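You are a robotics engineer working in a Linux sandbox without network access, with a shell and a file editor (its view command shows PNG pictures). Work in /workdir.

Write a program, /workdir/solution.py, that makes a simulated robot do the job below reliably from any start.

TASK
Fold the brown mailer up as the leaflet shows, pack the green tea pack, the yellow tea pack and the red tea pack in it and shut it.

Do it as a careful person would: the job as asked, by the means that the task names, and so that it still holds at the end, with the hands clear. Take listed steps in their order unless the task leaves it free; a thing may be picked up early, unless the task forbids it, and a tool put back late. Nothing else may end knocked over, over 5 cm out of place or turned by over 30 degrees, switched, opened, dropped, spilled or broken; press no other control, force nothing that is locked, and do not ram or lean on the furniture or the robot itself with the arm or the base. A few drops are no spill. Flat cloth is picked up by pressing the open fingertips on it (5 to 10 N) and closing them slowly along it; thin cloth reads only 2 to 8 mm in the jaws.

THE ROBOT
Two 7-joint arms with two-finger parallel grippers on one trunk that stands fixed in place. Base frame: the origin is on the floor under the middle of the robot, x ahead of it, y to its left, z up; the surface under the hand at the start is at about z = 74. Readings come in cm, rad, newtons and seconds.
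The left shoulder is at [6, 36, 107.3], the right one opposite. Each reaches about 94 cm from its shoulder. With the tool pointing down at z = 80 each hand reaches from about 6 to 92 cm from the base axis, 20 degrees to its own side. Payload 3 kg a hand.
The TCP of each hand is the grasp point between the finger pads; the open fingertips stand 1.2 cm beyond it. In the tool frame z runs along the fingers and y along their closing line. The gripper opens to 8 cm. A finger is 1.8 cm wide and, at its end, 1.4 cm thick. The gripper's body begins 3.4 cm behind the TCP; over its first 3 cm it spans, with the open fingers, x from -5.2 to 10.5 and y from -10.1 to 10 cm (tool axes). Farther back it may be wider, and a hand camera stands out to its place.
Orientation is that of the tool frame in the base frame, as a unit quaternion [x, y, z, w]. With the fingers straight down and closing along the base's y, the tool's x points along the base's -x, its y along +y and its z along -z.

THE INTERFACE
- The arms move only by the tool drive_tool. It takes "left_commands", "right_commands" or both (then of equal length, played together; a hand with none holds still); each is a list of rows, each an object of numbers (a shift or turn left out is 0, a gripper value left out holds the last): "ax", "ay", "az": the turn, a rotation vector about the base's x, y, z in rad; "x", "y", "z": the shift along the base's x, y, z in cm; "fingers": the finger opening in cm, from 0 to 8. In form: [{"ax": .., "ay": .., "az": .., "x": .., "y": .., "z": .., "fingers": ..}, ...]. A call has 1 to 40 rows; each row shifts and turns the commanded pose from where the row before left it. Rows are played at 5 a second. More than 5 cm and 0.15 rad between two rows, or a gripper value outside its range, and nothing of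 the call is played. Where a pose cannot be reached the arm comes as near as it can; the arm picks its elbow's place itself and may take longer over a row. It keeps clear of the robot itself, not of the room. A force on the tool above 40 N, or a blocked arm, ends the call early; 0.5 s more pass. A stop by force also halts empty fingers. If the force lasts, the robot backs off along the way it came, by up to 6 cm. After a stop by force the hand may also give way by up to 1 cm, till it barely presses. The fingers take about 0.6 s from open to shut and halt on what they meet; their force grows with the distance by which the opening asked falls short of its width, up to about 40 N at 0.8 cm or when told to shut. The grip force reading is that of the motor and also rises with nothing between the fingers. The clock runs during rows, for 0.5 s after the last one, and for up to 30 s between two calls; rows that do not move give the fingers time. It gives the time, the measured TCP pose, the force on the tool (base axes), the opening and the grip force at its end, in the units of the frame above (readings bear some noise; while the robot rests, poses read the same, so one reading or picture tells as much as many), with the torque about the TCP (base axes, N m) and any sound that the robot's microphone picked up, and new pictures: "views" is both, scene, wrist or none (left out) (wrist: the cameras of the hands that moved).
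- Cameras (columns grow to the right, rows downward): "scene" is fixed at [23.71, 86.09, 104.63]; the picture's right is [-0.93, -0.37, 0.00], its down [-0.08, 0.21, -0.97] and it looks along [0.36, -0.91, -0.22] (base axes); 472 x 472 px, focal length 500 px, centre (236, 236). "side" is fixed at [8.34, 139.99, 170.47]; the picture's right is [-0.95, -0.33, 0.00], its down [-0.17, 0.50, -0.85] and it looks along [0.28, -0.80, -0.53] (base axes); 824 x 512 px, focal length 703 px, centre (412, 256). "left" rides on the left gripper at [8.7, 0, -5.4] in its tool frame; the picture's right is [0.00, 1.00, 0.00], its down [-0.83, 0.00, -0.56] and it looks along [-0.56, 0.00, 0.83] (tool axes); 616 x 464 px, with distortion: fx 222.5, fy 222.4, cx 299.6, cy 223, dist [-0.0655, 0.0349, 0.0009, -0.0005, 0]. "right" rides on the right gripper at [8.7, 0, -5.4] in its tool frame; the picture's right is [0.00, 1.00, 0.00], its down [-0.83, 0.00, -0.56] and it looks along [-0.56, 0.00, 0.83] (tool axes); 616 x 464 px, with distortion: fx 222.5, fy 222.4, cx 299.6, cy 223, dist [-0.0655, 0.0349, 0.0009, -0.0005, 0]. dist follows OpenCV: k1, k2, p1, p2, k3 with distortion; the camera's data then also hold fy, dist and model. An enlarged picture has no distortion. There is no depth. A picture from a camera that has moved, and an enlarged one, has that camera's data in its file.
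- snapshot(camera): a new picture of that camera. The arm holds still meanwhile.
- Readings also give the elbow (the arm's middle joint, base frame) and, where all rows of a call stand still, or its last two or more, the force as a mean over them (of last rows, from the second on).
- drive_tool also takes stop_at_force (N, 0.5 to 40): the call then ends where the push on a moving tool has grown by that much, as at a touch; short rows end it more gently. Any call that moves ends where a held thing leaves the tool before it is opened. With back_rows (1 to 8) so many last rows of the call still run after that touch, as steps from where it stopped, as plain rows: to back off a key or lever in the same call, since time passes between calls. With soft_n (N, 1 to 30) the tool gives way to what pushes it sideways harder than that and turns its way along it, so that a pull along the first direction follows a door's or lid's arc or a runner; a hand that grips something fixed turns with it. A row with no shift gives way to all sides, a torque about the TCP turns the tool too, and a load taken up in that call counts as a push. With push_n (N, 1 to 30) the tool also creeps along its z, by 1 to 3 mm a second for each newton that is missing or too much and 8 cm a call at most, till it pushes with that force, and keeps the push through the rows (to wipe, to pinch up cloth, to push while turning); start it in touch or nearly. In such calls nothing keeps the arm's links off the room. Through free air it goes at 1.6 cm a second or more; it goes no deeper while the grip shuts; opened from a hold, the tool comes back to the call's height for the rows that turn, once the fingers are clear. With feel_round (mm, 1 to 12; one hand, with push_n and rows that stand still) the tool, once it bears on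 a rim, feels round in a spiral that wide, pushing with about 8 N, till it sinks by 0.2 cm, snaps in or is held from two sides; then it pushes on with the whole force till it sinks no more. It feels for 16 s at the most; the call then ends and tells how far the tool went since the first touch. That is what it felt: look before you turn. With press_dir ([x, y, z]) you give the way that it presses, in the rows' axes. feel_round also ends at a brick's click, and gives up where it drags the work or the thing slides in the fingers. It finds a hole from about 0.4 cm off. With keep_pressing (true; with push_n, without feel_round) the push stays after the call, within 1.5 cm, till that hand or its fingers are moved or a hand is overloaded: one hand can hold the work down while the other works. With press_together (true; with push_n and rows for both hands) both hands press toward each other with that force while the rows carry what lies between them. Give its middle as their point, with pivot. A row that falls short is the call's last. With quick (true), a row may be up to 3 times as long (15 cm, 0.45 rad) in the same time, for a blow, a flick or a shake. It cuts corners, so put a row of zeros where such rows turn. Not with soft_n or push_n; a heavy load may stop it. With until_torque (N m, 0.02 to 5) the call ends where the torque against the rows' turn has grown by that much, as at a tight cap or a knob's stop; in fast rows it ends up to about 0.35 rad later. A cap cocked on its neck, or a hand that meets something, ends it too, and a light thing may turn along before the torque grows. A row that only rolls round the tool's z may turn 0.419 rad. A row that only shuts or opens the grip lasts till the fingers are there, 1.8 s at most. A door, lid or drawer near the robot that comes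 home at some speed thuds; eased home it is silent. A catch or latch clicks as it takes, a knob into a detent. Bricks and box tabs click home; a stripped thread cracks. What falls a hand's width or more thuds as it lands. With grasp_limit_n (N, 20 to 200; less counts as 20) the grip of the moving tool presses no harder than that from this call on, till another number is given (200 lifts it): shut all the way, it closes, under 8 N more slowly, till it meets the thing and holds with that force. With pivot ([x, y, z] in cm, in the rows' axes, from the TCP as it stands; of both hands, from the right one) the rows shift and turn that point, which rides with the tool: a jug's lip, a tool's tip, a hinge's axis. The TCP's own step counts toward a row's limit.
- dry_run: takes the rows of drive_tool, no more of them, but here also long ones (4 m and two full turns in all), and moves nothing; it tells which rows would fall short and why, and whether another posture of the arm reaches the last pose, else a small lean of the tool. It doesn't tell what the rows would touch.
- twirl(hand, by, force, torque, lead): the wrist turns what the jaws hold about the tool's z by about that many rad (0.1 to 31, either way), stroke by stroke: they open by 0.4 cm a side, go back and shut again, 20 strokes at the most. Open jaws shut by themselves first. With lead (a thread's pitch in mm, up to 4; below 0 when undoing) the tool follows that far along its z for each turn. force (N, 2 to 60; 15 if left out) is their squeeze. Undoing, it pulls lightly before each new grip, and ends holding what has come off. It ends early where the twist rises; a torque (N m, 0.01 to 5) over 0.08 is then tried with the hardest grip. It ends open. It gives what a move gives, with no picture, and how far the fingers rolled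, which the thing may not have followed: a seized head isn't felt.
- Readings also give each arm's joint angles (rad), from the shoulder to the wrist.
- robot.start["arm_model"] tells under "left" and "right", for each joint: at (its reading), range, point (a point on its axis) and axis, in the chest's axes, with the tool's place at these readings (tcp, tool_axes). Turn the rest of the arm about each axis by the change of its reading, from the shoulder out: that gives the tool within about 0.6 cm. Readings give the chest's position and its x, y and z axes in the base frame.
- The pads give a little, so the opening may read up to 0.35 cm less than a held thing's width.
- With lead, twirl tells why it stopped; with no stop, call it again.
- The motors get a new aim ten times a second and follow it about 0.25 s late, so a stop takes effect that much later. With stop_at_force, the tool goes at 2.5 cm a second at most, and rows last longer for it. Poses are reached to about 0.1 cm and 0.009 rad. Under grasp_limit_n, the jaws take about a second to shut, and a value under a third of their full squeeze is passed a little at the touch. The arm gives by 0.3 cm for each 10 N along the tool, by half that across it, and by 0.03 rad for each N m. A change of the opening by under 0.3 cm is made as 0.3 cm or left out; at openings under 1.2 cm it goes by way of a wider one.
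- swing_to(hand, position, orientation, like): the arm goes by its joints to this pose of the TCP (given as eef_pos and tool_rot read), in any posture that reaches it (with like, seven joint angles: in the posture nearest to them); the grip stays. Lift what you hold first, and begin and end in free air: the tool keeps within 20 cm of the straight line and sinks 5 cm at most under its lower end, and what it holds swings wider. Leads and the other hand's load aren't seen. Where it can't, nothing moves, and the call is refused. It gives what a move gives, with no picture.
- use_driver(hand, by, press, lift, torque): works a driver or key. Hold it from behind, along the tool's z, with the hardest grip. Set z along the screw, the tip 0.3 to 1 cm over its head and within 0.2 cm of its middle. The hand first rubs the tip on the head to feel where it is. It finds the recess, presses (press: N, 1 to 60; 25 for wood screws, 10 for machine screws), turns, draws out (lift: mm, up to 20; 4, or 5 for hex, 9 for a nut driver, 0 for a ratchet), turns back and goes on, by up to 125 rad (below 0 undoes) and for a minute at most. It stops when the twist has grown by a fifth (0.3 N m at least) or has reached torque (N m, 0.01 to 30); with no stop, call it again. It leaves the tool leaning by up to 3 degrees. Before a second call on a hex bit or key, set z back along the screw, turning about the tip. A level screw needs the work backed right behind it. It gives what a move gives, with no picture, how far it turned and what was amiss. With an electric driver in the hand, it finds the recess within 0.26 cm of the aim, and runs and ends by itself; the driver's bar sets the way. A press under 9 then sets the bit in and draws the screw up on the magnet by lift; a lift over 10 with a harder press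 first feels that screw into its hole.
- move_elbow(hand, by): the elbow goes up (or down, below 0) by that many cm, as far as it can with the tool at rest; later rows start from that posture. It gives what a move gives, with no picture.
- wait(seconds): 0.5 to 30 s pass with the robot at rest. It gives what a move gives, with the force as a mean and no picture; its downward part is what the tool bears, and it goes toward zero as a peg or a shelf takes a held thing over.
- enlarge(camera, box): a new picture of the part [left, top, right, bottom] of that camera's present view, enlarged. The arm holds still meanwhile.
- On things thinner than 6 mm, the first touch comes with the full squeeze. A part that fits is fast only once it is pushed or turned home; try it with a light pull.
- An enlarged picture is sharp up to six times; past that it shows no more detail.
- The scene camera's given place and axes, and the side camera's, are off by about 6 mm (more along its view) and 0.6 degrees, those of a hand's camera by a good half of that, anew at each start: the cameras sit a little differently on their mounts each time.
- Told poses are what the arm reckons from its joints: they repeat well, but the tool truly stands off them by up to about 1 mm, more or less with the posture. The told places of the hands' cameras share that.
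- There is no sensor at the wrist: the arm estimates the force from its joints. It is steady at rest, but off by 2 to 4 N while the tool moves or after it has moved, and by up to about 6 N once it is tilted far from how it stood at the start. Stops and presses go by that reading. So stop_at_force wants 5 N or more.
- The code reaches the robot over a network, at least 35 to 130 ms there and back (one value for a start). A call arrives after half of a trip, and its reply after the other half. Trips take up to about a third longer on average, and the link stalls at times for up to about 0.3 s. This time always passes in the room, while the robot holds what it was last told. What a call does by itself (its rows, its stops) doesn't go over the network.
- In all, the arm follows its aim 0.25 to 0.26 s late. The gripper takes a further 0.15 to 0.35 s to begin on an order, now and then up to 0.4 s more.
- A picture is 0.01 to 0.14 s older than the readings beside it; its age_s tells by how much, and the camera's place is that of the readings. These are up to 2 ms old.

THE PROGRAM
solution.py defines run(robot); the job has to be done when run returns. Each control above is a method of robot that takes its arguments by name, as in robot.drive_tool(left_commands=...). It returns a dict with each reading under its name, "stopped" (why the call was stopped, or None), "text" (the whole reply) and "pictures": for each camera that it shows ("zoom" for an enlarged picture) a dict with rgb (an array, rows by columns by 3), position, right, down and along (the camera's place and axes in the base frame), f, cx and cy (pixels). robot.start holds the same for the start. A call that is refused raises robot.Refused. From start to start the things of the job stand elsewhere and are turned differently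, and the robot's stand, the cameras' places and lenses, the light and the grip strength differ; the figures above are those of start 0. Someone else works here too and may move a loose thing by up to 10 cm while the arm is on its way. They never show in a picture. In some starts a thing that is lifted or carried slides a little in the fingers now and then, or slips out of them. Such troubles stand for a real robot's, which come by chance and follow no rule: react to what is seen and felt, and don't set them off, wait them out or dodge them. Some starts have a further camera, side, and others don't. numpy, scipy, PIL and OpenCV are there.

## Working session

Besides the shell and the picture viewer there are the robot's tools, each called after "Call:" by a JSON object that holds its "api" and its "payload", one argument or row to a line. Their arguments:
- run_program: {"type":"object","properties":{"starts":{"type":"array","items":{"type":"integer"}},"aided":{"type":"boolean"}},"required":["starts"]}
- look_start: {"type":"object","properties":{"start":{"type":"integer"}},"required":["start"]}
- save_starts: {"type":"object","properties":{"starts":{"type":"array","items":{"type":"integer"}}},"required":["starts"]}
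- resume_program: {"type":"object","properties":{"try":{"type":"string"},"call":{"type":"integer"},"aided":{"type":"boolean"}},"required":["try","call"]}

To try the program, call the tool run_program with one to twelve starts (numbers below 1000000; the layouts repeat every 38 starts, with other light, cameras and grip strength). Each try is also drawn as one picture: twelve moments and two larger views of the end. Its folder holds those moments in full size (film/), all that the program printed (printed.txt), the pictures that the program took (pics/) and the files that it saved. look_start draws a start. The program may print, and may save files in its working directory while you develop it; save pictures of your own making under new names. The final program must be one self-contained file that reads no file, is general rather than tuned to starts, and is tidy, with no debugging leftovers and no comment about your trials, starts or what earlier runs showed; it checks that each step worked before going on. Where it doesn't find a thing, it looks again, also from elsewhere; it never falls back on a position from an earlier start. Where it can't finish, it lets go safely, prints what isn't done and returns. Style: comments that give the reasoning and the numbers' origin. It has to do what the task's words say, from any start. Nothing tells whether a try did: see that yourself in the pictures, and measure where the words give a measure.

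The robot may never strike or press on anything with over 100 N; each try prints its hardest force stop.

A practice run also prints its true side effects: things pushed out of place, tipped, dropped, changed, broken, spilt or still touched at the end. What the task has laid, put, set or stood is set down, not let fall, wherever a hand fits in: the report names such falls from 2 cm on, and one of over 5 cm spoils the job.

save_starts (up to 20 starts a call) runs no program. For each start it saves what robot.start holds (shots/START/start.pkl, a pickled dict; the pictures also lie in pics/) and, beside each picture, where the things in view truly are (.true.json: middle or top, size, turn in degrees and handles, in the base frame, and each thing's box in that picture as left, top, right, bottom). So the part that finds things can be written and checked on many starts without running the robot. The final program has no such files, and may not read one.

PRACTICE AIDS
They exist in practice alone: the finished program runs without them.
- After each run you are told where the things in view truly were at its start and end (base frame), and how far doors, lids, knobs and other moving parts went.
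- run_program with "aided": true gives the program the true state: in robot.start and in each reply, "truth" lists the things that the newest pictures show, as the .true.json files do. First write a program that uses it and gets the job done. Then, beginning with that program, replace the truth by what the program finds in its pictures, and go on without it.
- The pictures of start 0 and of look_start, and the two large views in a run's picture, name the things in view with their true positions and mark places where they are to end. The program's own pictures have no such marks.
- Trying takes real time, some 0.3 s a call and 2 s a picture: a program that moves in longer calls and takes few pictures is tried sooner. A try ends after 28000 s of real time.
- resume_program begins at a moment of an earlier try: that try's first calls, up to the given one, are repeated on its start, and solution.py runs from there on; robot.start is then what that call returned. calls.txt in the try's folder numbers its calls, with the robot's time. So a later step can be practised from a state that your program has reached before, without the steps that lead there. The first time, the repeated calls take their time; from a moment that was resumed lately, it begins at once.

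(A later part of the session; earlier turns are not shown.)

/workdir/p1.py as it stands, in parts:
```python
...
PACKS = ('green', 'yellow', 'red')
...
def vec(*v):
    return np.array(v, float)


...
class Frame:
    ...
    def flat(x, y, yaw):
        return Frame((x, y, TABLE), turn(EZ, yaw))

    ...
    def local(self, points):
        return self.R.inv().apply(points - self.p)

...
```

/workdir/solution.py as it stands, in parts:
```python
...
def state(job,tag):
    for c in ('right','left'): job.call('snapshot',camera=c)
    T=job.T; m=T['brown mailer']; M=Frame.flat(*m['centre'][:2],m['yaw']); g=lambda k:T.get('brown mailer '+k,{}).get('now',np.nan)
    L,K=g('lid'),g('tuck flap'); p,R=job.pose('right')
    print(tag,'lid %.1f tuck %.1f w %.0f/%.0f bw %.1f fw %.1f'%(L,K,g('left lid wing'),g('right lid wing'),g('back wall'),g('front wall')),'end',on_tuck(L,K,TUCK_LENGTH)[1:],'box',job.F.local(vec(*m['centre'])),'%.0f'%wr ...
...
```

```bash
cd /workdir && cat p6.py
```

```text
# ---------------------------------------------------------------- walls

def wall_grip(F, angle, up=2.0, opening=None):
    """The left hand's jaws on the left end of the front wall, their pads this far up from its crease."""
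    return wall_frame(F, -1, angle).at((-8.85, -WALL_Y - up, HALF), turn(EX, 90) * tool(-EX), (0, 0, 0.3), opening)


def raise_walls(job):
    """Stand the front and the back wall up, and leave both in the left hand's keeping.

    Neither can be overbent far enough to stand alone. The right hand raises each by its ear; the
    left one pinches the front wall so deep that the end of its body lies on the back wall's ear.
    """
    F, front, back = job.F, (1, -1), (1, 1)
    # Both wrists will lean toward the robot. With the elbows up they would pass through the
    # straight position, where two joints have to spin against each other.
    job.settle('left', ELBOW_OUT)
    job.settle('right', ELBOW_IN)
    rest = job.angles.get(('wall', -1), 0)
    job.approach({'right': ear_grip(F, front, 22, rest, back=3.5, opening=5)})
    take_ear(job, 'right', F, front, 22, rest)
    job.angles['wall', -1] = 65
    job.go({'right': [ear_grip(F, front, 22, a) for a in steps(rest, 66, 5)]})
    job.hover({'left': wall_grip(F, 65, 9, 2)})
    job.go({'left': wall_grip(F, 65, 9)})
    job.go({'left': wall_grip(F, 65)}, step=1)
    job.pinch('left', 'front wall')
    leave_ear(job, 'right', F, front, 22, 66)
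    job.lift(['right'], 14)
    job.go({'left': [wall_grip(F, a) for a in steps(65, 83, 4)]})
    job.angles['wall', -1] = 83

    # The wrist cannot follow the back wall all the way in one grip. Held at 58 degrees it rests at 30.
    rest = job.angles.get(('wall', 1), 0)
    ready = ear_grip(F, back, 38 if rest < 25 else 68, rest, back=3.5, opening=5)
    job.hover({'right': ready})
    job.go({'right': ready})
    job.angles['wall', 1] = 90
    if rest < 25:
        take_ear(job, 'right', F, back, 38, rest)
        job.go({'right': [ear_grip(F, back, 38, a) for a in steps(rest, 58, 5)]})
        job.wait(4)
        rest = 30
        job.go({'right': [ear_grip(F, back, 38, a) for a in steps(58, rest, 5)]})
        job.grip('right', 2.5)
    take_ear(job, 'right', F, back, 68, rest)
    job.go({'right': [ear_grip(F, back, 68, a) for a in steps(rest, 92, 4)]})

    job.go({'left': wall_grip(F, 94)}, swing=0.05, rest=2)
    job.angles['wall', -1] = 92
    leave_ear(job, 'right', F, back, 68, 92)


def roll_side(job, side):
    """Take a side's strip up by its end and roll it over the ears, till the jaws are astride it."""
    hand, F = hand_at(side), job.F
    flap = Flap(F, (side * SIDE_X, -0.5), side, SIDE_LENGTH, opening=6)
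    job.hover({hand: flap.ready()})
    job.views = [job.view(hand)]
    if job.measure(('wall', 1), range(0, 95, 10)) < 75:
        raise Trouble('the back wall does not stand')
    for _ in range(5):
        job.go({hand: [raised(flap.ready(), 8), flap.ready()]})
        flap.raise_edge(job, hand, 5.5, 3.6)
        # The strip bends at all three creases at once; the wrist leans out to keep its body off the end.
        job.go({hand: [flap.under(a, np.interp(a, (20, 45), (11.5, 10.7)), np.interp(a, (20, 40, 70, 90), (-2, 22, 22, 12)))
                       for a in steps(20, 88, 4)]}, step=1)
        view = job.view(hand)
        where_it_lay = F([(side * X, Y, 0) for X in range(17, 22) for Y in range(-5, 6)])
        if np.nanmean(view.sample(view.mask('brown'), view.project(where_it_lay), np.nan)) < 0.4:
            break
    else:
        raise Trouble(f'the strip on the {hand} does not come up')
    # The outer wall now lies against the ears, and the inner one turns about their top edge.
    job.go({hand: [flap.under(a, 4.4, np.interp(a, (90, 150), (12, 0)), (-0.5, 5.95))
                   for a in steps(90, 180, 8)]}, step=1)
    job.go({hand: [F.at((side * X, -0.5, z), tool(-EY)) for X, z in ((9.23, 4.5), (9.49, 3.2), (9.49, 2.6))]}, step=0.5)


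def lock_side(job, side):
    """Squeeze the rolled side together and press it down, till its two tabs click into the floor's slots."""
    hand = hand_at(side)

    def press(z, outward=0, opening=None):
        """The gripper's body meets the top strip at 1.65 and presses 26 N harder for each cm more,
        which bends the arm backward."""
        point = (side * (9.45 + outward), -0.5 - 0.17 * max(0, 1.65 - z), z)
        job.go({hand: job.F.at(point, tool(-EY), TIP, opening)}, step=0.12, rest=2, feel=True)

    job.clicks = 0
    press(2.1)
    for outward, depth in ((0.75, 0.6), (0.65, 0.35), (0.95, 0.35), (0.5, 0.15)) * 2:
        # The three plies are 1 cm thick; this squeeze drags the tabs over the floor to their slots.
        job.grip(hand, 0.7)
        if job.opening(hand) > 1.15:    # they stick, so take their weight off the floor
            press(2.6)
        press(0.9)
        # The outer finger's friction takes most of that push, so the inner one now holds the wall alone.
        job.grip(hand, 1.6)
        press(2.1)
        press(2.1, outward)
        press(depth, outward)
        if job.angles['wall', -1] > 90:     # the top strip may have landed on it
            job.go({'left': wall_grip(job.F, 89)}, swing=0.008, feel=True)
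            job.angles['wall', -1] = 90
        press(2.1)
        job.resync(hand)
        if job.clicks > 1:
            break
    if not job.clicks:
        raise Trouble(f'the tabs on the {hand} have not clicked home')
    job.grip(hand, 6)
    job.angles.update({(name, side): 90 for name in ('outer', 'top', 'inner')})


def change_hands(job):
    """The right side keeps both walls up; the right hand takes the box so that the left is free."""
    def hold(back=0, opening=None):
        return job.F.at((7.2, -WALL_Y, 3.9), tool(EX, 10), (0, 0, back), opening)

    job.hover({'right': hold(5, 3)})
    job.go({'right': hold(5)})
    job.go({'right': hold()}, step=1)
    job.pinch('right', 'front wall')
    if job.holds_card('left'):
        job.grip('left', 3)
    job.angles['wall', -1] = 90


def turn_ear_in(job):
    """Sweep the left front ear round with one finger of the open jaws, again to spring back from 156 degrees."""
    def behind(angle, off=0):
        along, outward = vec(-cosd(angle), sind(angle), 0), vec(-sind(angle), -cosd(angle), 0)
        off += HALF + abs(outward) @ (FINGER / 2, 0.9, 0)       # the fingertip is 1.8 cm wide
        finger = vec(-EAR_X, -WALL_Y, 2.5) + 3.8 * along + off * outward
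        return job.F.at(finger - (3 + FINGER / 2) * EX, tool(-EY), TIP, 6)

    job.hover({'left': behind(0, 1.5)})
    job.go({'left': [raised(behind(0, 1.5), 6), behind(0, 1.5)]}, step=2)
    job.go({'left': [behind(a) for a in steps(0, 156, 8)]})
    job.wait(4)
    job.go({'left': [behind(a) for a in steps(156, 70, 10)]})
    job.angles['ear', -1, -1] = 90


def fold_next(job):
    """The next step toward the open box; False once it stands."""
    if ('inner', 1) in job.angles:
        job.look()
    else:
        walls = [wall for wall in (('wall', -1), ('wall', 1)) if wall in job.angles]
        job.look(walls)
        if all(job.angles[wall] < 10 for wall in walls) and lay_out(job):
            return True
        raise_walls(job)
        roll_side(job, 1)
        lock_side(job, 1)
    change_hands(job)
    if ('ear', -1, -1) not in job.angles:
        turn_ear_in(job)
    roll_side(job, -1)
    lock_side(job, -1)
    job.grip('right', 3)
    return False


def pack_next(job):
    """Put the next pack in; False if all are in."""
    job.face()
    job.locate(job.views, ['lid'])
    inside = [c for c in PACKS if is_inside(job, c)]
    waiting = [c for c in PACKS if c not in inside]
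    if waiting:
        X = make_room(job, inside)
        job.park()
        job.search(partial(job.find_pack, waiting[0]), [job.view(h) for h in HANDS])
        put_in(job, waiting[0], X)
    return bool(waiting)


# ---------------------------------------------------------------- lid

def lid_frame(F, lid):
    """The upright lid tipped forward by this angle."""
    return F.about(LID_HINGE, EX, lid)


def tuck_frame(F, lid, tuck):
    return lid_frame(F, lid).about(LID_HINGE + LID_LENGTH * EZ, EX, tuck)


def on_lid(lid, r):
    """The point of the lid's outer face r short of the ridge between lid and tuck."""
    return lid_frame(ORIGIN, lid)(LID_HINGE + (0, HALF, LID_LENGTH - r))


def on_tuck(lid, tuck, r, off=HALF):
    """The point of the tuck's outer face r beyond that ridge."""
    return tuck_frame(ORIGIN, lid, tuck)(LID_HINGE + (0, off, LID_LENGTH + r))


def tuck_grip(F, side, lid=0, tuck=0, back=0, opening=None):
    """Jaws on the tuck's end, toward this side of the box and the camera toward the other."""
    return tuck_frame(F, lid, tuck).at(LID_HINGE + (4 * side, 0, LID_LENGTH + 3.9), tool(-side * EX), (0, 0, back), opening)


def take_tuck(job, side):
    hand = hand_at(-side)
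    job.approach({hand: tuck_grip(job.F, side, back=4, opening=6)})
    job.go({hand: tuck_grip(job.F, side)}, step=1.5)
    job.pinch(hand, 'tuck')
    return hand


def fold_wing(job, side):
    """Sweep a wing round with a level hand and squeeze it against the lid: from 158 degrees it
    springs back to 92 and so passes between the wall and the packs. The other hand holds the lid meanwhile."""
    hand, F, gap = hand_at(side), job.F, 3.4

    def pad(x, y, opening=None):
        """The tip of the front finger's pad x outward and y back from the wing's crease."""
        return F.at(LID_HINGE + (side * (WING_X + x), y + gap / 2, 6.3), tool(-side * EX, 85, side * EX), TIP, opening)

    def behind(angle, r):
        """The front finger's back against the wing at this angle."""
        return pad(r * cosd(angle) + HALF * sind(angle), FINGER - r * sind(angle) + HALF * cosd(angle))

    holder = take_tuck(job, side)
    job.go({holder: tuck_grip(F, side, back=-0.1)})     # a little weight on the box, or it slides
    job.fly({hand: pad(14, 3, gap)})
    job.go({hand: pad(3.9, 2.3)})
    job.go({hand: [behind(a, np.interp(a, (0, 40), (3.9, 4.3))) for a in steps(0, 90, 7)]}, step=1)
    job.go({hand: [pad(-1.4, -2.8), pad(-2.9, -2.15)]}, step=0.6)
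    job.grip(hand, 1.6)
    job.wait(4)
    job.grip(hand, gap)
    job.go({hand: [pad(-1.4, -2.8), pad(1.5, -2.95)]}, step=0.6)
    job.go({hand: pad(14, -1)})
    job.fly({hand: home(hand)})
    job.grip(holder, 6)
    job.angles['wing', side] = 92


def start_tuck(job):
    """Bend the tuck as far as a pinching wrist can: from 50 degrees it springs back to 25."""
    hand = take_tuck(job, -1)
    pressed = Frame(job.F.p - 0.35 * EZ, job.F.R)       # about 12 N down keep the light box from sliding
    job.go({hand: [tuck_grip(pressed, -1, 0, a) for a in steps(0, 50, 5)]})
    job.wait(3)
    job.go({hand: [tuck_grip(pressed, -1, 0, a) for a in steps(50, 28, 5)]})
    job.grip(hand, 5)
    job.go({hand: tuck_grip(job.F, -1, 0, 28, back=5)})
    job.angles['tuck'] = 25


def crease_tuck(job):
    """Press the tuck on to 98 degrees under the gripper's body; it rests at 55.

    A push from straight above runs down the upright lid and so cannot shift the box.
    """
    def roof(lid, tuck, lean, up=0):
        """The body on the tuck, the shut fingers half a centimetre in front of its end."""
        card = [on_tuck(lid, tuck, r, off) for r in np.linspace(0, TUCK_LENGTH, 27) for off in (HALF, -HALF)]
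        leaning = turn(EX, lean)
        _, y, z = leaning.inv().apply(card + [on_lid(lid, 0)]).T
        tips = z.max() - PALM + up
        # The fingers' backs thicken toward the body.
        front = (y - np.interp(z - tips, (0, 1.5, 4.25), (FINGER, 1.43, 2.48))).min() - 0.5 - 0.4 * up
        return job.F.at(leaning.apply((0, front, tips)), leaning * tool(-EX), TIP, 0)

    job.approach({'left': roof(2, 25, 0, 2.5)})
    job.go({'left': roof(2, 25, 0, 0.3)}, step=0.6)
    job.go({'left': [roof(*x) for x in path((2, 25, 0), (4, 60, 0), (4, 98, 12))]}, step=0.8)
    job.wait(3)
    job.go({'left': [roof(*x) for x in path((4, 98, 12), (3, 50, 0), size=8)]})
    job.angles['tuck'] = 55


def shut_lid(job):
    """Take the ridge between open jaws and carry the tuck inside the front wall.

    The tuck's end clears that wall only from 102 degrees on, and its spring against the wall is what
    keeps the lid shut, so it is bent to 110 and no more. The front fingertip bends it while the lid
    is still steep and the push goes downward; then the rear one takes over the lid.
    """
    F, gap, rear = job.F, 6.5, 6.6

    def jaws(point, lean, y, opening=None):
        """The point between the fingertips y behind their middle, on this point of the mailer."""
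        leaning = turn(EX, lean)
        return F.at(point - y * leaning.apply(EY), leaning * tool(EX), TIP, opening)

    def astride(lid, front):
        """The tuck's angle and the hand's lean with both fingertips touching."""
        tuck = brentq(lambda t: np.linalg.norm(on_lid(lid, rear) - on_tuck(lid, t, front)) - gap, 60, 150)
        _, y, z = on_lid(lid, rear) - on_tuck(lid, tuck, front)
        return tuck, np.degrees(np.arctan2(z, y))

    lid, tuck = job.angles['lid'], job.angles['tuck']
    bent, lean = astride(30, 3.7)
    job.approach({'right': jaws(on_tuck(lid, tuck, 3.7, 2.5), lean, -gap / 2, gap)})
    job.go({'right': jaws(on_tuck(lid, tuck, 3.7), lean, -gap / 2)}, step=0.5)
    job.go({'right': [jaws(on_tuck(*x, 3.7), lean, -gap / 2)
                     for x in path((lid, tuck), (max(lid, 10), 85), (30, bent))]}, step=0.8)
    # Letting the front fingertip creep up the tuck keeps the rear one loaded, and the box pressed down.
    job.go({'right': [jaws(on_lid(a, rear), astride(a, front)[1], gap / 2)
                     for a, front in path((30, 3.7), (45, 3.2), (60, 2.8), (73, 2.4), size=2)]}, step=0.8)
    lean = astride(73, 2.4)[1]
    job.go({'right': jaws(on_lid(74, rear), lean, 4, 8)}, step=0.25, rest=3)
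    job.go({'right': [jaws(on_lid(a, rear), lean * (90 - a) / 16, 4) for a in steps(74, 93, 2)]})
    job.wait(5)
    job.lift(['right'], 14)
    job.angles.update(lid=90, tuck=90)


def press_lid(job):
    """Push a lid home that stands ajar with its tuck inside."""
    way = [job.F.at(on_lid(a, 2.5), tool(-EY), TIP, 0) for a in steps(job.angles['lid'] - 10, 92, 2)]
    job.approach({'right': way[0]})
    job.go({'right': way})
    job.wait(5)
    job.angles['lid'] = 90


def close_next(job):
    """The next step toward the shut mailer; False once it is shut."""
    job.face()
    # Only its tuck keeps a lid beyond 60 degrees. There it adds too little to the outline for a fit
    # of the edges, so the areas have to tell.
    if job.angles.get('tuck', 0) >= 42 and job.measure('lid', range(0, 96, 3)) > 60:
        job.angles['tuck'] = 90
        job.locate(job.views)
        if job.measure('lid', range(60, 96, 2)) > 82:
            return False
        press_lid(job)
        return True
    job.locate(job.views, ['lid'])
    flat = [side for side in (1, -1) if job.measure(('wing', side), range(0, 125, 4)) < 80]
    tuck = job.measure('tuck', range(0, 95, 3))
    if flat:
        fold_wing(job, flat[0])
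    elif tuck < 15:
        start_tuck(job)
    elif tuck < 42:
        crease_tuck(job)
    elif job.tried['lid'] < 5:      # each try at a blocked lid pushes the box a little further
        job.tried['lid'] += 1
        shut_lid(job)
    else:
        raise Trouble('the lid does not go shut')
    return True


# ---------------------------------------------------------------- the job

def put_back(job):
    """Take a pack that is still in the jaws back the way it came, and set it down."""
    if job.load and job.opening(job.load[0]) > 2:
        hand, trail = job.load
        job.go({hand: trail[max(nearest(trail, job.aim[hand][0]), 1):0:-1]})
        lower(job, hand, trail[0])
        release(job, hand)
    job.load = None


def withdraw(job):
    """Draw the hands back along their fingers. One that pinches the mailer goes last and opens wide,
    since the friction of a wall that springs against a finger would lift it."""
    for hand in sorted(HANDS, key=job.holds_card):
        if job.holds_card(hand):
            job.grip(hand, 8)
        p, R = job.aim[hand]
        if p[2] < TABLE + job.ceiling():
            job.go({hand: (p - 6 * R.apply(EZ), None)}, step=1.5)


def let_go(job):
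    """Free both hands without dropping or dragging anything, and take them home."""
    for step in (put_back, withdraw, Job.park):
        for _ in range(2):
            with suppress(Trouble):
                step(job)
                break


def persist(job, step):
    """Repeat a step till it says that nothing is left; after trouble it starts from a new look."""
    troubles = 0
    for _ in range(30):
        try:
            if not step(job):
                return
        except Trouble as trouble:
            troubles += 1
            if troubles > 6:
                raise
            print(f'Trying again, as {trouble}.')
            let_go(job)
    raise Trouble('it does not come out as it should')


STAGES = (('finding the blank', Job.survey), ('folding the box', fold_next),
          ('packing the tea', pack_next), ('shutting the lid', close_next))


def run(robot):
    job = Job(robot)
    for i, (_, step) in enumerate(STAGES):
        try:
            persist(job, step)
        except Exception as trouble:    # whatever it was, the hands have to come free
            let_go(job)
            print(f'Stopped, as {trouble}. Not done:', ', '.join(name for name, _ in STAGES[i:]))
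            return
    print('The mailer is folded, packed and shut.')
```

```bash
cd /workdir && cat p5.py; cat dev.py; cat e_lid.py
```

```text
# ---------------------------------------------------------------- packs

def pack_grip(job, hand, F, sizes):
    """Jaws across a pack's narrow side, the fingertips 1.45 cm down it."""
    p = F((0, 0, sizes['z'] - 1.45 + TIP[2]))
    R = max((F.R * tool(s * EY) for s in (-1, 1)),
            key=lambda R: min(40, job.wrist_room(hand, [(p, R)])) - abs(job.winding(hand, p, R)[1]) / 10)
    # Outside the upright reach the wrist leans toward it.
    lean = np.interp(job.reach(hand, p), (NEAREST - 8, NEAREST, REACH - 1, REACH + 10), (-16, 0, 0, 28))
    return p, turn(np.cross(p - job.shoulder[hand], EZ), lean) * R, sizes['x'] + 1.5


def take_pack(job, colour, aside=(0, 0, 0)):
    """Pick a pack up from the table, coming down that far aside of it; gives the hand and where it took hold."""
    F, sizes = job.packs[colour]
    hand = min(HANDS, key=lambda h: job.reach(h, F.p))
    for _ in range(4):
        # Look from close above, and again if the pack was not quite where the hand was going.
        above = shifted(raised(pack_grip(job, hand, F, sizes), 6), aside)
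        job.fly({hand: raised(above, 6)})
        job.go({hand: above})
        before = F
        F, sizes = job.find_pack(colour, [job.view(hand)])
        if np.linalg.norm(F.p - before.p) < 1 and abs(wrap(2 * (F.yaw - before.yaw))) < 20:
            break
    grip = pack_grip(job, hand, F, sizes)
    job.go({hand: shifted(raised(grip, 2.5), aside)})
    job.go({hand: [raised(grip, 2.5), grip]}, step=1, stop_at_force=15)
    job.grip(hand, 0)
    # It may have been moved since that look. The mailer has 1.9 cm to spare at either end of it.
    view = job.view(hand)
    off = max(range(-3, 4), key=lambda y: view.overlap(Frame(F((0, y, 0)), F.R), block(sizes), colour))
    if abs(job.opening(hand) - sizes['x']) > 0.5 or abs(off) > 1:
        job.grip(hand, job.opening(hand) + 1)
        raise Trouble(f'the {hand} hand has not got the {colour} pack by its middle')
    job.load = (hand, [grip[:2]])
    return hand, grip[:2]


def carry(job, way, step=3.0):
    """Move the pack in hand, keeping its trail for a way back."""
    hand, trail = job.load
    trail += [w[:2] for w in way]
    job.go({hand: way}, step=step)
    if job.opening(hand) < 2:
        raise Trouble('the pack has slipped out of the fingers')


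def lower(job, hand, waypoint):
    """Let the pack down till it stands; it may have slid in the fingers. Gives how high up that was."""
    job.go({hand: raised(waypoint, 1.5)}, step=1)
    job.go({hand: raised(waypoint, -0.3)}, step=0.15, feel=True, stop_at_force=7)
    return job.pose(hand)[0][2] - waypoint[0][2]


def release(job, hand):
    job.grip(hand, job.opening(hand) + 0.36)
    job.load = None
    job.go({hand: raised(job.aim[hand], 2.7)}, step=1)


def in_the_way(job, p):
    """Whether a pack there would be met by the blank as it slides and turns, or by the fingers later."""
    G = work_frame(job)
    X, Y, _ = G.local(p)
    swept = min(to_segment(p, a, b) for a, b in ((job.F(BLANK_MIDDLE), turning_place(job)),
                                                 (turning_place(job), G(BLANK_MIDDLE))))
    return swept < BLANK_RADIUS + 6 or (abs(X) < 36.5 and -8 < Y < 7) or (abs(X) < 18 and Y < 0) \
        or not NEAREST < min(job.reach(h, p) for h in HANDS) < REACH - 1


def set_aside(job, colour):
    """Put a pack on the nearest free place that is out of the way and within easy reach."""
    near, _, right, left = job.table
    here = job.packs[colour][0].p
    others = [F.p for c, (F, _) in job.packs.items() if c != colour]
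    places = sorted(ground(np.arange(near + 8, 80), np.arange(right + 7, left - 6)).reshape(-1, 3),
                    key=lambda p: np.linalg.norm(p - here))
    there = next((p for p in places if p[1] * here[1] > 0 and all(np.linalg.norm(p - o) > 10.5 for o in others)
                  and not any(in_the_way(job, p + 1.5 * d) for d in (EX, -EX, EY, -EY))), None)
    if there is None:
        raise Trouble(f'there is no room to put the {colour} pack aside')
    hand, grip = take_pack(job, colour)
    here = job.packs[colour][0].p       # it may have been moved meanwhile
    down = (grip[0] + there - here, grip[1])
    # As low as it can go, so that a pack that slips does not tumble.
    height = 4.5 if any(to_segment(o, here, there) < 10 for o in others) else 1.5
    carry(job, [raised(grip, height), raised(down, height)])
    lower(job, hand, down)
    release(job, hand)


def in_box(F, X, z, Y=0, opening=None):
    return F.at((X, Y, z), tool(-EY), TIP, opening)


def put_in(job, colour, X):
    """Lay a pack in the mailer, this far right of its middle."""
    # Within 24 cm of that middle, where a pack may have slipped out, the gripper would come down on a wing.
    F = job.F
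    lies = F.local(job.packs[colour][0].p)[0]
    aside = F.R.apply(EX) * np.sign(lies) * max(0, 24 - abs(lies))
    hand, grip = take_pack(job, colour, aside)
    side = 1 if hand == 'right' else -1
    tips = grip[0][2] - TABLE - TIP[2] + 2 * HALF      # the fingertips' height with the pack on the floor
    carry(job, [raised(grip, 1.5), shifted(raised(grip, 4.5), aside)])
    # Low over the table and in front of the lid's wing, then up beside the wall and over it.
    carry(job, job.flight(hand, in_box(F, 27 * side, tips + 4.2, 2.5)))
    job.confirm([other(hand)])
    carry(job, [in_box(F, 17 * side, tips + 4.2), in_box(F, 15 * side, tips + 7.4), in_box(F, X, tips + 7.4)])
    if lower(job, hand, in_box(F, X, tips)) > 1.3:
        raise Trouble(f'something in the mailer is in the way of the {colour} pack')
    release(job, hand)


def widest_gap(job, colours):
    """The ends of the widest free stretch of the mailer's floor, seen from above."""
    job.hover({'right': in_box(job.F, 0, 16, opening=8)})
    view, xs = job.view('right'), steps(-INNER_X, INNER_X, 0.1)
    seen = sum(view.mask(c) for c in colours)
    # A place is taken where a pack's colour covers both its foot and its top.
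    grid = [(X, Y, z) for X in xs for Y in range(-4, 6) for z in (0.5, 3.1)]
    taken = view.sample(seen, view.project(job.F(grid))).reshape(len(xs), -1, 2).min(2).max(1) > 0.5
    faces = np.r_[-INNER_X, xs[taken], INNER_X]
    i = np.diff(faces).argmax()
    return faces[i:i + 2]


def make_room(job, inside):
    """Clear the place for the next pack, from the left to the right; gives how far right of the middle it is.

    A pack with the fingers round it needs 3.65 cm to either side, and the fingers' backs keep it 4.75 cm
    from a side wall. The others are shoved no further than that, since the wings go down beside them.
    """
    F = job.F
    left, right = widest_gap(job, inside) if inside else (-INNER_X, INNER_X)
    X = -4.1 if left == -INNER_X else min(left + 3.8, 4.25) if right == INNER_X else 0
    shoves = [in_box(F, X + s * (3.65 - FINGER), 1.9) for s, face in ((-1, left), (1, right)) if s * (face - X) < 3.65]
    if shoves:
        middle = np.clip((left + right) / 2, -5.9, 5.9)
        job.go({'right': [in_box(F, middle, 14, opening=0), in_box(F, middle, 7)]})
        job.go({'right': in_box(F, middle, 1.9)}, step=1, stop_at_force=10)
        job.go({'right': shoves + [in_box(F, X, 1.9)]}, step=0.25)
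    return X


def is_inside(job, colour):
    """Whether the pack's colour is seen inside the mailer's walls."""
    room = [(ORIGIN, vec(*product((-INNER_X, INNER_X), (-5.8, 5.8), (0.3, 4.5))))]
    seen = [(v.mask(colour) * v.render(job.F, room)).sum() for v in job.views]
    return sum(seen) > max(30, 0.8 * sum(v.mask(colour).sum() for v in job.views))


# ---------------------------------------------------------------- the flat blank

# The left front ear stays flat till later, so that the left hand can hold the very end of the front wall.
EARS = ((1, -1), (1, 1), (-1, 1))


def work_frame(job):
    """Where both arms reach all of the mailer: its front toward the robot, turned 15 degrees so that
    the wrists pass each other, the box well on the table and the flat lid short of the leaflet."""
    near, far, _, _ = job.table
    return Frame.flat(min(max(51, near + 6.5), far - 30), 0, -105)


def turning_place(job):
    """Where the blank's middle is while it turns: little of it over the table's edge, none at the leaflet."""
    near, far, _, _ = job.table
    return vec(min(max(55, near + 14), far - BLANK_RADIUS - 1), -1, TABLE)


class Flap:
    """Waypoints for the back of a finger at the free edge of a flap that lies flat."""

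    def __init__(self, F, crease, side, length, camera=-1, opening=0):
        self.F, self.crease, self.out = F, vec(*crease, 0), side * EX
        self.length, self.camera, self.opening = length, camera * EY, opening

    def at(self, r, z, lean=-2):
        """The fingertip's outer edge r from the crease and z over the table, the wrist leaning outward."""
        edge = (self.opening / 2 + FINGER) * np.sign(tool(self.camera).apply(EY) @ -self.out)
        return self.F.at(self.crease + r * self.out + z * EZ, tool(self.camera, lean, self.out),
                         TIP + edge * EY, self.opening)

    def under(self, angle, r, lean, crease=(0, HALF)):
        """That edge against the underside of the flap as it stands at this angle."""
        return self.at(crease[0] + r * cosd(angle) + HALF * sind(angle),
                       crease[1] + r * sind(angle) - HALF * cosd(angle), lean)

    def ready(self):
        return self.at(self.length + 0.7, 1)

    def raise_edge(self, job, hand, first, height):
        """No finger gets under flat card, but one that presses on its cut edge takes it up by friction.

        At first only the fingertip's corner bears on that 3 mm edge, and it soon slips. So a stroke to
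        the height first and gently back leaves the edge standing up, where the flat of the finger meets it.
        """
        def stroke(heights, lead, squeeze):
            way = [self.at(np.sqrt(self.length ** 2 - (z + lead) ** 2) - squeeze - 0.06 * z, z) for z in heights]
            job.go({hand: way[0]}, step=0.12)
            job.go({hand: way})

        clear = self.length + 0.7
        job.go({hand: self.at(clear, -0.1)}, step=0.12, rest=2)
        self.crease[2] += job.pose(hand)[0][2] - self.at(0, 0)[0][2] - 0.03    # the table as this arm feels it
        job.go({hand: [self.at(clear, 0.1), self.at(clear - 0.1, 0)]})
        # 0.25 cm inside the edge's arc presses with some 5 N; from there on the blank gives way.
        stroke([*steps(0, first, 0.4), *steps(first, 1.4, 0.4)], 0, 0.25)
        job.go({hand: [self.at(clear, 1.4), self.at(clear, 0.12)]}, step=0.4)
        stroke(steps(0.12, height, 0.4), 0.5, 0.45)


def room_for(job, hand, way):
    """The least margin, in cm or the like, to the arm's reach, its wrist's stops and the leaflet."""
    far = job.table[1]
    # The leaflet leans back, so only the fingers count in full.
    outermost = max(max(w[0][0] + 6, w[0][0] + 11 * w[1].apply(EX)[0] - 2, w[0][0] + 10 * abs(w[1].apply(EY)[0]))
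                    for w in way)
    return min(min(REACH + 2 - job.reach(hand, w[0]) for w in way), job.wrist_room(hand, way) / 4 - 1,
               min(job.reach(hand, w[0]) - 30 for w in way), far + 2 - outermost)


def plan_ear(job, ears):
    """The ear to fold, with the hand for it and the other's hold on the blank, that leaves most room."""
    plans = []
    for (sx, sy), hand, camera, X, hold_camera in product(ears, HANDS, (-1, 1), (11.6, 16), (-1, 1)):
        flap = Flap(job.F, (sx * EAR_X, sy * 8.3), sx, EAR_LENGTH, camera)
        way = [flap.ready(), flap.under(158, 4.3, 10)]
        hold = job.F.at((-sx * X, 0, 0.02), tool(hold_camera * EY), TIP, 8)
        # Seen from above, each hand has to keep about 14 cm off the line of the other arm.
        apart = min(min(to_segment(w[0], job.shoulder[other(hand)], hold[0]),
                        to_segment(hold[0], job.shoulder[hand], w[0])) for w in way)
        crossed = (hold[0] - way[1][0])[1] * (1 if hand == 'left' else -1) > 6
        room = min(room_for(job, hand, way), room_for(job, other(hand), [hold]), apart - 14, 4) - 10 * crossed
        key = (sx, sy, hand, camera)    # what has not worked once makes way for the next best
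        plans.append((room - 0.1 * (camera + hold_camera) - 0.02 * X - 1.5 * job.tried[key], key, flap, way, hold))
    for _, key, flap, way, hold in sorted(plans, key=lambda plan: -plan[0])[:16]:
        if job.reachable({key[2]: way, other(key[2]): [hold]}):
            job.tried[key] += 1
            return key[:2], key[2], flap, hold
    raise Trouble('no hand can get at an ear')


def fold_ear(job, ears):
    """Bend one of these ears over to 158 degrees, from which it springs back to stand upright."""
    ear, hand, flap, hold = plan_ear(job, ears)
    holder = other(hand)
    job.approach({holder: raised(hold, 0.9), hand: flap.ready()})
    job.go({holder: hold}, step=0.1, rest=2)    # 0.3 cm into the card: some 10 N
    flap.raise_edge(job, hand, 1.9, 3.2)
    job.go({hand: [flap.under(a, np.interp(a, (45, 90), (4.8, 4.3)), np.interp(a, (45, 70), (2, 10)))
                   for a in steps(45, 158, 6)]})
    job.wait(4)
    job.go({hand: [flap.under(a, 4.3, 10) for a in steps(158, 78, 10)] + [flap.at(2.5, 8, 10)]})
    job.angles['ear', *ear] = 90


def ear_grip(F, ear, lean=0, wall=0, back=0, opening=None, camera=-1):
    """Jaws on a standing ear whose wall is at this angle; the wrist leans toward the wall's free edge."""
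    sx, sy = ear
    return wall_frame(F, sy, wall).at((sx * EAR_X, sy * (WALL_Y + 2.6), HALF + 4.1),
                                      tool(camera * EY, lean, sy * EY), (0, 0, 0.3 + back), opening)


def take_ear(job, hand, F, ear, lean=0, wall=0, camera=-1):
    job.go({hand: ear_grip(F, ear, lean, wall, camera=camera)}, step=1.5)
    job.pinch(hand, 'ear')


def leave_ear(job, hand, F, ear, lean=0, wall=0, camera=-1):
    job.grip(hand, 4)
    job.go({hand: ear_grip(F, ear, lean, wall, back=4, camera=camera)}, step=1.5)


def slide_blank(job, ears):
    """Pull the blank by a standing ear to the turning place, turn it and bring it to the work place.

    If no wrist can go all the way, it goes as far as one can.
    """
    F, G = job.F, work_frame(job)
    rest = wrap(G.yaw - F.yaw)
    plans = []
    for by in [rest] + [rest - np.sign(rest) * 360] * int(abs(rest) > 120):
        stops = [(*F(BLANK_MIDDLE)[:2], F.yaw / 3), (*G(BLANK_MIDDLE)[:2], (F.yaw + by) / 3)]
        if abs(by) > 20:
            stops[1:1] = [(*turning_place(job)[:2], stop[2]) for stop in stops]
        frames = [F] + [Frame(vec(x, y, TABLE) - turn(EZ, 3 * a).apply(BLANK_MIDDLE), turn(EZ, 3 * a))
                        for x, y, a in path(*stops, size=1.5)]
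        for ear, hand, camera in product(ears, HANDS, (-1, 1)):
            way = [ear_grip(frame, ear, camera=camera) for frame in frames]
            n = next(n for n in range(len(way), -1, -2) if n < 2 or room_for(job, hand, way[:n]) > 0)
            if n > 1:
                left = abs(wrap(frames[n - 1].yaw - G.yaw)) + 3 * np.linalg.norm(frames[n - 1].p - G.p)
                plans.append((min(room_for(job, hand, way[:n]), 6) - left - abs(by) / 100 - 8 * job.tried[ear, hand],
                              ear, hand, camera, way[:n], frames[n - 1]))
    if not plans:
        raise Trouble('no hand can slide the blank')
    _, ear, hand, camera, way, end = max(plans, key=lambda plan: plan[0])
    job.tried[ear, hand] += 1
    idle = home(other(hand))[0]
    job.go({other(hand): (idle + 22 * np.sign(idle[1]) * EY, None)}, step=4.8)     # the way may cross the middle
    job.approach({hand: ear_grip(F, ear, back=3.5, opening=5, camera=camera)})
    take_ear(job, hand, F, ear, camera=camera)
    job.go({hand: way}, rest=2)
    job.F = end
    job.tried.clear()
    leave_ear(job, hand, end, ear, camera=camera)


def lay_out(job):
    """The next step toward the blank lying at the work place with these ears standing; False if none is left."""
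    standing = [ear for ear in EARS if job.measure(('ear', *ear), range(0, 125, 5)) > 65]
    job.angles.update({('ear', *ear): 90 for ear in standing})
    job.locate(job.views)
    for colour in PACKS:
        job.search(partial(job.find_pack, colour), job.views)
    G = work_frame(job)
    placed = np.linalg.norm(job.F.p - G.p) < 2 and abs(wrap(job.F.yaw - G.yaw)) < 3
    blocking = [c for c in PACKS if in_the_way(job, job.packs[c][0].p)]
    if blocking:
        set_aside(job, max(blocking, key=lambda c: abs(job.packs[c][0].p[1])))
    elif standing and not placed:
        slide_blank(job, standing)
    elif len(standing) < len(EARS):
        fold_ear(job, [ear for ear in EARS if ear not in standing])
    else:
        return False
    return True


import pickle
np.set_printoptions(precision=2,suppress=True,legacy='1.25')
def note(*a):
    with open('notes.txt','a') as f: print(*a,file=f)
def short(name): return ''.join(w[0] for w in name.split()[2:]).upper()
Q=[]; E=[]; fit0=fit; edges0=View.edges
def fit(*a,**k): r=fit0(*a,**k); Q.append(r[2]); return r
def edges1(*a): r=edges0(*a); E.append(r); del E[:-4]; return r
View.edges=edges1
ov0=View.overlap
def ov1(v,F,panels,c):
    r=ov0(v,F,panels,c); OV.append('%.2f'%r)
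    if len(OV)==7: note(JOB[0].n,'iou',*OV); OV.clear()
    return r
OV=[]
gap0=widest_gap
def widest_gap(job,cs):
    r=gap0(job,cs); note(job.n,'gap',r,*['%s %s %.0f'%(c,job.F.local(vec(*t['centre'])),wrap(2*(t['yaw']-job.F.yaw))/2) for c in cs for t in [job.T.get(c+' tea pack')] if t]); return r
View.overlap=ov1; JOB=[]
class Dev(Job):
    def __init__(s,robot):
        s.n=0; s.packed=[]; s.T={}; s.stage=0; JOB.append(s)
        if STATE: robot.start.update({k:v for k,v in MODEL.items() if k not in robot.start})
        super().__init__(robot); s.upd(robot.start)
        if STATE:
            s.n=N0; s.stage,F,s.angles,s.table,cams,s.packed=STATE; s.F=Frame.flat(*F)
            for c,(m,t) in zip(s.cameras.values(),cams): c.mount=vec(*m); c.table_tone=vec(*t)
    def dump(s):
        if s.F and s.table:
            with open('states.txt','a') as f: print(s.n,(s.stage,(*map(float,s.F.p[:2]),float(s.F.yaw)),{k:float(v) for k,v in s.angles.items()},tuple(map(float,s.table)),[(c.mount.tolist(),c.table_tone.tolist()) for c in s.cameras.values()],s.packed),file=f)
    def upd(s,r):
        tr=r.get('truth')
        if isinstance(tr,dict): tr=tr.get('things',tr)
        for t in tr or []:
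            o=s.T.get(t['name']); s.T[t['name']]=dict(t,n=s.n)
            if o and ('pack' in t['name'] or t['name']=='brown mailer') and np.linalg.norm(np.subtract(o['centre'],t['centre']))>1: note(s.n,'moved',t['name'],o['centre'],t['centre'],t['yaw'],t.get('tilt'))
    def call(s,name,**k):
        s.n+=1; r=super().call(name,**k); s.upd(r); s.dump()
        with open('log.txt','a') as f: f.write('#### %d %s\n%s\n'%(s.n,name,r['text']))
        for l in r['text'].split('\n'):
            if l.startswith(('heard','stopped')) or 'out of reach' in l: note(s.n,'~',l[:150])
        return r
    def resync(s,h):
        d=s.pose(h)[0]-s.aim[h][0]
        if np.linalg.norm(d)>.2: note(s.n,'drift',h[0],d)
        super().resync(h)
    def hinges(s): return ' '.join('%s=%.0f'%(short(n),t['now']) for n,t in sorted(s.T.items()) if 'now' in t and t['n']>=s.n-1 and abs(t['now'])>1.5)
    def ang(s,tag,hands=HANDS):
        for h in hands: s.call('snapshot',camera=h)
        note(s.n,tag,s.hinges(),s.off(),*[vec(*s.reading[h+'_wrist_force']).round() for h in HANDS])
    def off(s):
        m=s.T.get('brown mailer'); return 'off %s %.1f'%(s.F.local(vec(*m['centre']))[:2],wrap(m['yaw']-s.F.yaw)) if m else ''
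    def locate(s,views,loose=(),cameras=(),**k):
        Q.clear()
        try: super().locate(views,loose,cameras,**k)
        finally:
            if s.F: note(s.n,'locate q%.2f'%(Q[-1] if cameras else max(Q)),s.F.p[:2],'%.1f'%s.F.yaw,s.off(),*['%s=%.0f'%(k,s.angles.get(k,0)) for k in loose],s.hinges(),*[c.mount*[1,1,1,57,57,57] for c in cameras])
    def measure(s,crease,choices):
        a=super().measure(crease,choices)
        if a: note(s.n,'measure',crease,a)
        return a
    def confirm(s,hands):
        E.clear()
        try: super().confirm(hands)
        finally: note(s.n,'confirm %.2f'%(sum(len(e[0]) for e in E)/max(1,sum(e[-1] for e in E))))
    def find_pack(s,c,views):
        Q.clear(); F,sz=super().find_pack(c,views); t=s.T.get(c+' tea pack')
        note(s.n,'pack',c,F.p[:2],'q%.2f'%max(Q),s.packs[c][1]['z'],*(('off',F.local(vec(*t['centre']))[:2],'%.0f'%(wrap(2*(t['yaw']-F.yaw))/2)) if t else ())); return F,sz
def traced(f):
    def g(job,*a,**k):
        note(job.n,'>>',f.__name__,*a); r=f(job,*a,**k)
        if f.__name__=='lock_side':
            job.call('snapshot',camera=hand_at(a[0])); note(job.n,'top%.0f'%job.T.get('brown mailer %s wall top'%hand_at(a[0]),{}).get('now',-1),'bw%.0f'%job.T.get('brown mailer back wall',{}).get('now',-1))
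        return r
    return g
for name in 'set_aside put_in fold_ear slide_blank raise_walls roll_side lock_side change_hands turn_ear_in fold_wing start_tuck crease_tuck shut_lid let_go'.split(): globals()[name]=traced(globals()[name])
UPTO=9
def run(robot):
    job=Dev(robot)
    for i,(what,step) in enumerate(STAGES[:UPTO]):
        if i<job.stage: continue
        job.stage=i; job.dump(); note(job.n,'== stage',i,job.table)
        try: persist(job,step)
        except Trouble as e: let_go(job); print('STOP',job.n,what,e); return
    print('done',job.n)
def tab(job,side,tag):
    h=hand_at(side); job.call('snapshot',camera=h); T=job.T; g=lambda k:T.get('brown mailer %s %s'%(h,k),{}).get('now',np.nan)
    o,t,i=g('outer wall'),g('wall top'),g('inner wall'); p,R=job.pose(h); F=job.F
    print('%s o%.1f t%.1f i%.1f tab %.2f %.2f e%.0f/%.0f w%.0f/%.0f'%(tag,o,t,i,9.83+5.8*cosd(o)+.68*cosd(o+t)+5.79*cosd(o+t+i),.15+5.8*sind(o)+.68*sind(o+t)+5.79*sind(o+t+i),g('front ear'),g('back ear'),*[T.get('brown mailer %s wall'%k,{}).get('now',np.nan) for k in('front','back')]),
          F.local(p+R.apply(TIP)),F.R.inv().apply(job.reading[h+'_wrist_force']).round(),job.clicks or '')
def state(job,tag):
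    for c in ('right','left'): job.call('snapshot',camera=c)
    T=job.T; m=T['brown mailer']; M=Frame.flat(*m['centre'][:2],m['yaw']); g=lambda k:T.get('brown mailer '+k,{}).get('now',np.nan)
    L,K=g('lid'),g('tuck flap'); p,R=job.pose('right')
    print(tag,'lid %.1f tuck %.1f w %.0f/%.0f bw %.1f fw %.1f'%(L,K,g('left lid wing'),g('right lid wing'),g('back wall'),g('front wall')),'end',on_tuck(L,K,TUCK_LENGTH)[1:],'box',job.F.local(vec(*m['centre'])),'%.0f'%wrap(m['yaw']-job.F.yaw),job.F.local(p+R.apply(TIP))[1:],job.F.R.inv().apply(job.reading['right_wrist_force']).round())
def packs(job):
    T=job.T; m=T['brown mailer']; M=Frame.flat(*m['centre'][:2],m['yaw']); print(*[M.local(vec(*T[c+' tea pack']['centre']))[:2] for c in PACKS])
shut0=shut_lid
def shut_lid(job):
    go0=job.go; packs(job); k=[0]
    def go(ways,**kw):
        w=ways['right']; k[0]+=1
        if isinstance(w,list) and len(w)>8 and 'swing' not in kw:
            for part in np.array_split(np.arange(len(w)),4 if k[0]>4 else 1): go0({'right':[w[i] for i in part]},**kw); state(job,'%d.%d'%(k[0],part[-1]))
        else: go0(ways,**kw); state(job,k[0])
    job.go=go
    try: shut0(job)
    finally: job.go=go0
    packs(job); raise SystemExit
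run0=run
def run(robot):
    try: run0(robot)
    except SystemExit: pass
```

```bash
cd /workdir && cat > e_lid.py <<'E'
def packs(job):
    T=job.T; m=T['brown mailer']; M=Frame.flat(*m['centre'][:2],m['yaw']); print(*[M.local(vec(*T[c+' tea pack']['centre']))[:2] for c in PACKS])
shut0=shut_lid
def shut_lid(job):
    go0=job.go; packs(job); k=[0]; depth=[0]
    def go(ways,*a,**kw):
        if depth[0]: return go0(ways,*a,**kw)
        depth[0]=1
        try:
            w=ways['right']; k[0]+=1
            if isinstance(w,list) and len(w)>8 and 'swing' not in kw:
                for part in np.array_split(np.arange(len(w)),4 if k[0]>3 else 1): go0({'right':[w[i] for i in part]},**kw); state(job,'%d.%d'%(k[0],part[-1]))
            else: go0(ways,**kw); state(job,k[0])
        finally: depth[0]=0
    job.go=go
    try: shut0(job)
    finally: job.go=go0
    packs(job); raise SystemExit
run0=run
def run(robot):
    try: run0(robot)
    except SystemExit: pass
E
./mk res 136_start1035 479 e_lid.py; python ends.py 135
```

```text
(no output)
```

Call:
{"api": "resume_program", "payload": {
  "try": "136_start1035",
  "call": 479,
  "aided": true
}}

```text
start 1035: the program crashed; ended at 953 s after 7 calls; force stops 0; side effects: none; picture: runs/138_start1035/film.png
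truly, at the start (base frame, cm): brown mailer middle [64.7, 7.1, 74.1], turned 121.0 degrees; green tea pack middle [68.8, 31.9, 75.5], turned 54.0 degrees; brown mailer inside top [64.4, 6.9, 74.3], turned 121.0 degrees; yellow tea pack middle [52.2, -28.6, 75.5], turned 71.0 degrees; red tea pack middle [69.4, -22.2, 75.5], turned -167.0 degrees; brown mailer right inner wall middle [54.8, 23.5, 74.1], turned to 0.0 degrees (shut 90.0, open 0.0); brown mailer right wall top middle [56.5, 20.8, 74.1], turned to 0.0 degrees (shut 90.0, open 0.0); brown mailer right front ear middle [65.9, 21.9, 74.1], turned to -0.0 degrees (shut 90.0, open 0.0); brown mailer left lid wing middle [55.2, -11.2, 74.1], turned to 0.0 degrees (shut 90.0, open 0.0); brown mailer right outer wall middle [58.1, 18.0, 74.1], turned to -0.0 degrees (shut 90.0, open 0.0); brown mailer tuck flap middle [42.7, -6.2, 74.1], turned to -0.0 degrees (shut 90.0, open 0.0); brown mailer left back ear middle [63.5, -7.8, 74.1], turned to 0.0 degrees (shut 90.0, open 0.0); brown mailer lid middle [49.8, -1.9, 74.1], turned to -0.0 degrees (shut 90.0, open 0.0); brown mailer right back ear middle [51.0, 13.0, 74.1], turned to 0.0 degrees (shut 90.0, open 0.0); brown mailer front wall middle [72.2, 11.6, 74.1], turned to 0.0 degrees (shut 90.0, open 0.0); brown mailer back wall middle [57.1, 2.5, 74.1], turned to -0.0 degrees (shut 90.0, open 0.0)
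truly, at the end (base frame, cm): brown mailer middle [54.0, -1.1, 74.1], turned -105.0 degrees; green tea pack middle [55.5, 4.6, 75.8], turned 75.0 degrees; brown mailer inside top [54.4, -1.2, 74.3], turned -105.0 degrees; yellow tea pack middle [55.1, 0.4, 75.8], turned 74.0 degrees; red tea pack middle [53.2, -5.2, 75.8], turned 74.0 degrees; brown mailer right lid wing middle [55.3, -10.3, 85.8], turned to 93.4 degrees (shut 90.0, open 0.0); brown mailer tuck flap middle [57.4, -2.0, 92.8], turned to 55.5 degrees (shut 90.0, open 0.0); brown mailer left lid wing middle [59.8, 6.3, 85.8], turned to 91.7 degrees (shut 90.0, open 0.0); brown mailer right wall top middle [51.5, -10.3, 80.0], turned to 89.9 degrees (shut 90.0, open 0.0); brown mailer left wall top middle [56.5, 8.1, 80.0], turned to 88.8 degrees (shut 90.0, open 0.0); brown mailer right outer wall middle [51.4, -10.6, 77.1], turned to 89.5 degrees (shut 90.0, open 0.0); brown mailer right inner wall middle [51.6, -9.9, 77.1], turned to 89.4 degrees (shut 90.0, open 0.0); brown mailer lid middle [59.6, -2.6, 85.7], turned to 1.4 degrees (shut 90.0, open 0.0); brown mailer left outer wall middle [56.6, 8.4, 77.1], turned to 89.5 degrees (shut 90.0, open 0.0); brown mailer left inner wall middle [56.4, 7.7, 77.1], turned to 90.5 degrees (shut 90.0, open 0.0); brown mailer front wall middle [48.3, 0.5, 77.0], turned to 90.1 degrees (shut 90.0, open 0.0)
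truly, parts that move: brown mailer right inner wall turns from 90 (shut) to 0 (open) degrees: 0 at the start, 0 to 89.4 on the way, 89.4 at the end; brown mailer right wall top turns from 90 (shut) to 0 (open) degrees: 0 at the start, 0 to 89.9 on the way, 89.9 at the end; brown mailer right front ear turns from 90 (shut) to 0 (open) degrees: -0 at the start, -0 to 89.5 on the way, 89.5 at the end; brown mailer left lid wing turns from 90 (shut) to 0 (open) degrees: 0 at the start, 0 to 91.7 on the way, 91.7 at the end; brown mailer right outer wall turns from 90 (shut) to 0 (open) degrees: -0 at the start, -0 to 89.5 on the way, 89.5 at the end; brown mailer tuck flap turns from 90 (shut) to 0 (open) degrees: -0 at the start, -0 to 55.5 on the way, 55.5 at the end; brown mailer left back ear turns from 90 (shut) to 0 (open) degrees: 0 at the start, 0 to 0 on the way, 0 at the end; brown mailer lid turns from 90 (shut) to 0 (open) degrees: -0 at the start, -0 to 1.4 on the way, 1.4 at the end
[-5.89 -0.03] [-1.73  0.67] [4.17 0.29]
Traceback (most recent call last):
  File "solution.py", line 1607, in run
    try: run0(robot)
         ~~~~^^^^^^^
  File "solution.py", line 1579, in run
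    try: persist(job,step)
         ~~~~~~~^^^^^^^^^^
  File "solution.py", line 1470, in persist
    if not step(job):
           ~~~~^^^^^
  File "solution.py", line 1427, in close_next
    shut_lid(job)
    ~~~~~~~~^^^^^
  File "solution.py", line 1602, in shut_lid
    try: shut0(job)
         ~~~~~^^^^^
  File "solution.py", line 1567, in g
    note(job.n,'>>',f.__name__,*a); r=f(job,*a,**k)
                                      ~^^^^^^^^^^^^
  File "solution.py", line 1380, in shut_lid
    job.approach({'right': jaws(on_tuck(lid, tuck, 3.7, 2.5), lean, -gap / 2, gap)})
    ~~~~~~~~~~~~^^^^^^^^^^^^^^^^^^^^^^^^^^^^^^^^^^^^^^^^^^^^^^^^^^^^^^^^^^^^^^^^^^^^
  File "solution.py", line 627, in approach
    self.hover(ways)
    ~~~~~~~~~~^^^^^^
  File "solution.py", line 622, in hover
    self.fly({h: (home(h)[0], *tops[h][1:]) for h in turning})
    ~~~~~~~~^^^^^^^^^^^^^^^^^^^^^^^^^^^^^^^^^^^^^^^^^^^^^^^^^^
  File "solution.py", line 365, in fly
    self.go({h: self.flight(h, w) for h, w in ways.items()}, step=4.8, swing=0.148, rest=2)
    ~~~~~~~^^^^^^^^^^^^^^^^^^^^^^^^^^^^^^^^^^^^^^^^^^^^^^^^^^^^^^^^^^^^^^^^^^^^^^^^^^^^^^^^
  File "solution.py", line 1599, in go
    else: go0(ways,**kw); state(job,k[0])
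                          ^^^^^
NameError: name 'state' is not defined
```

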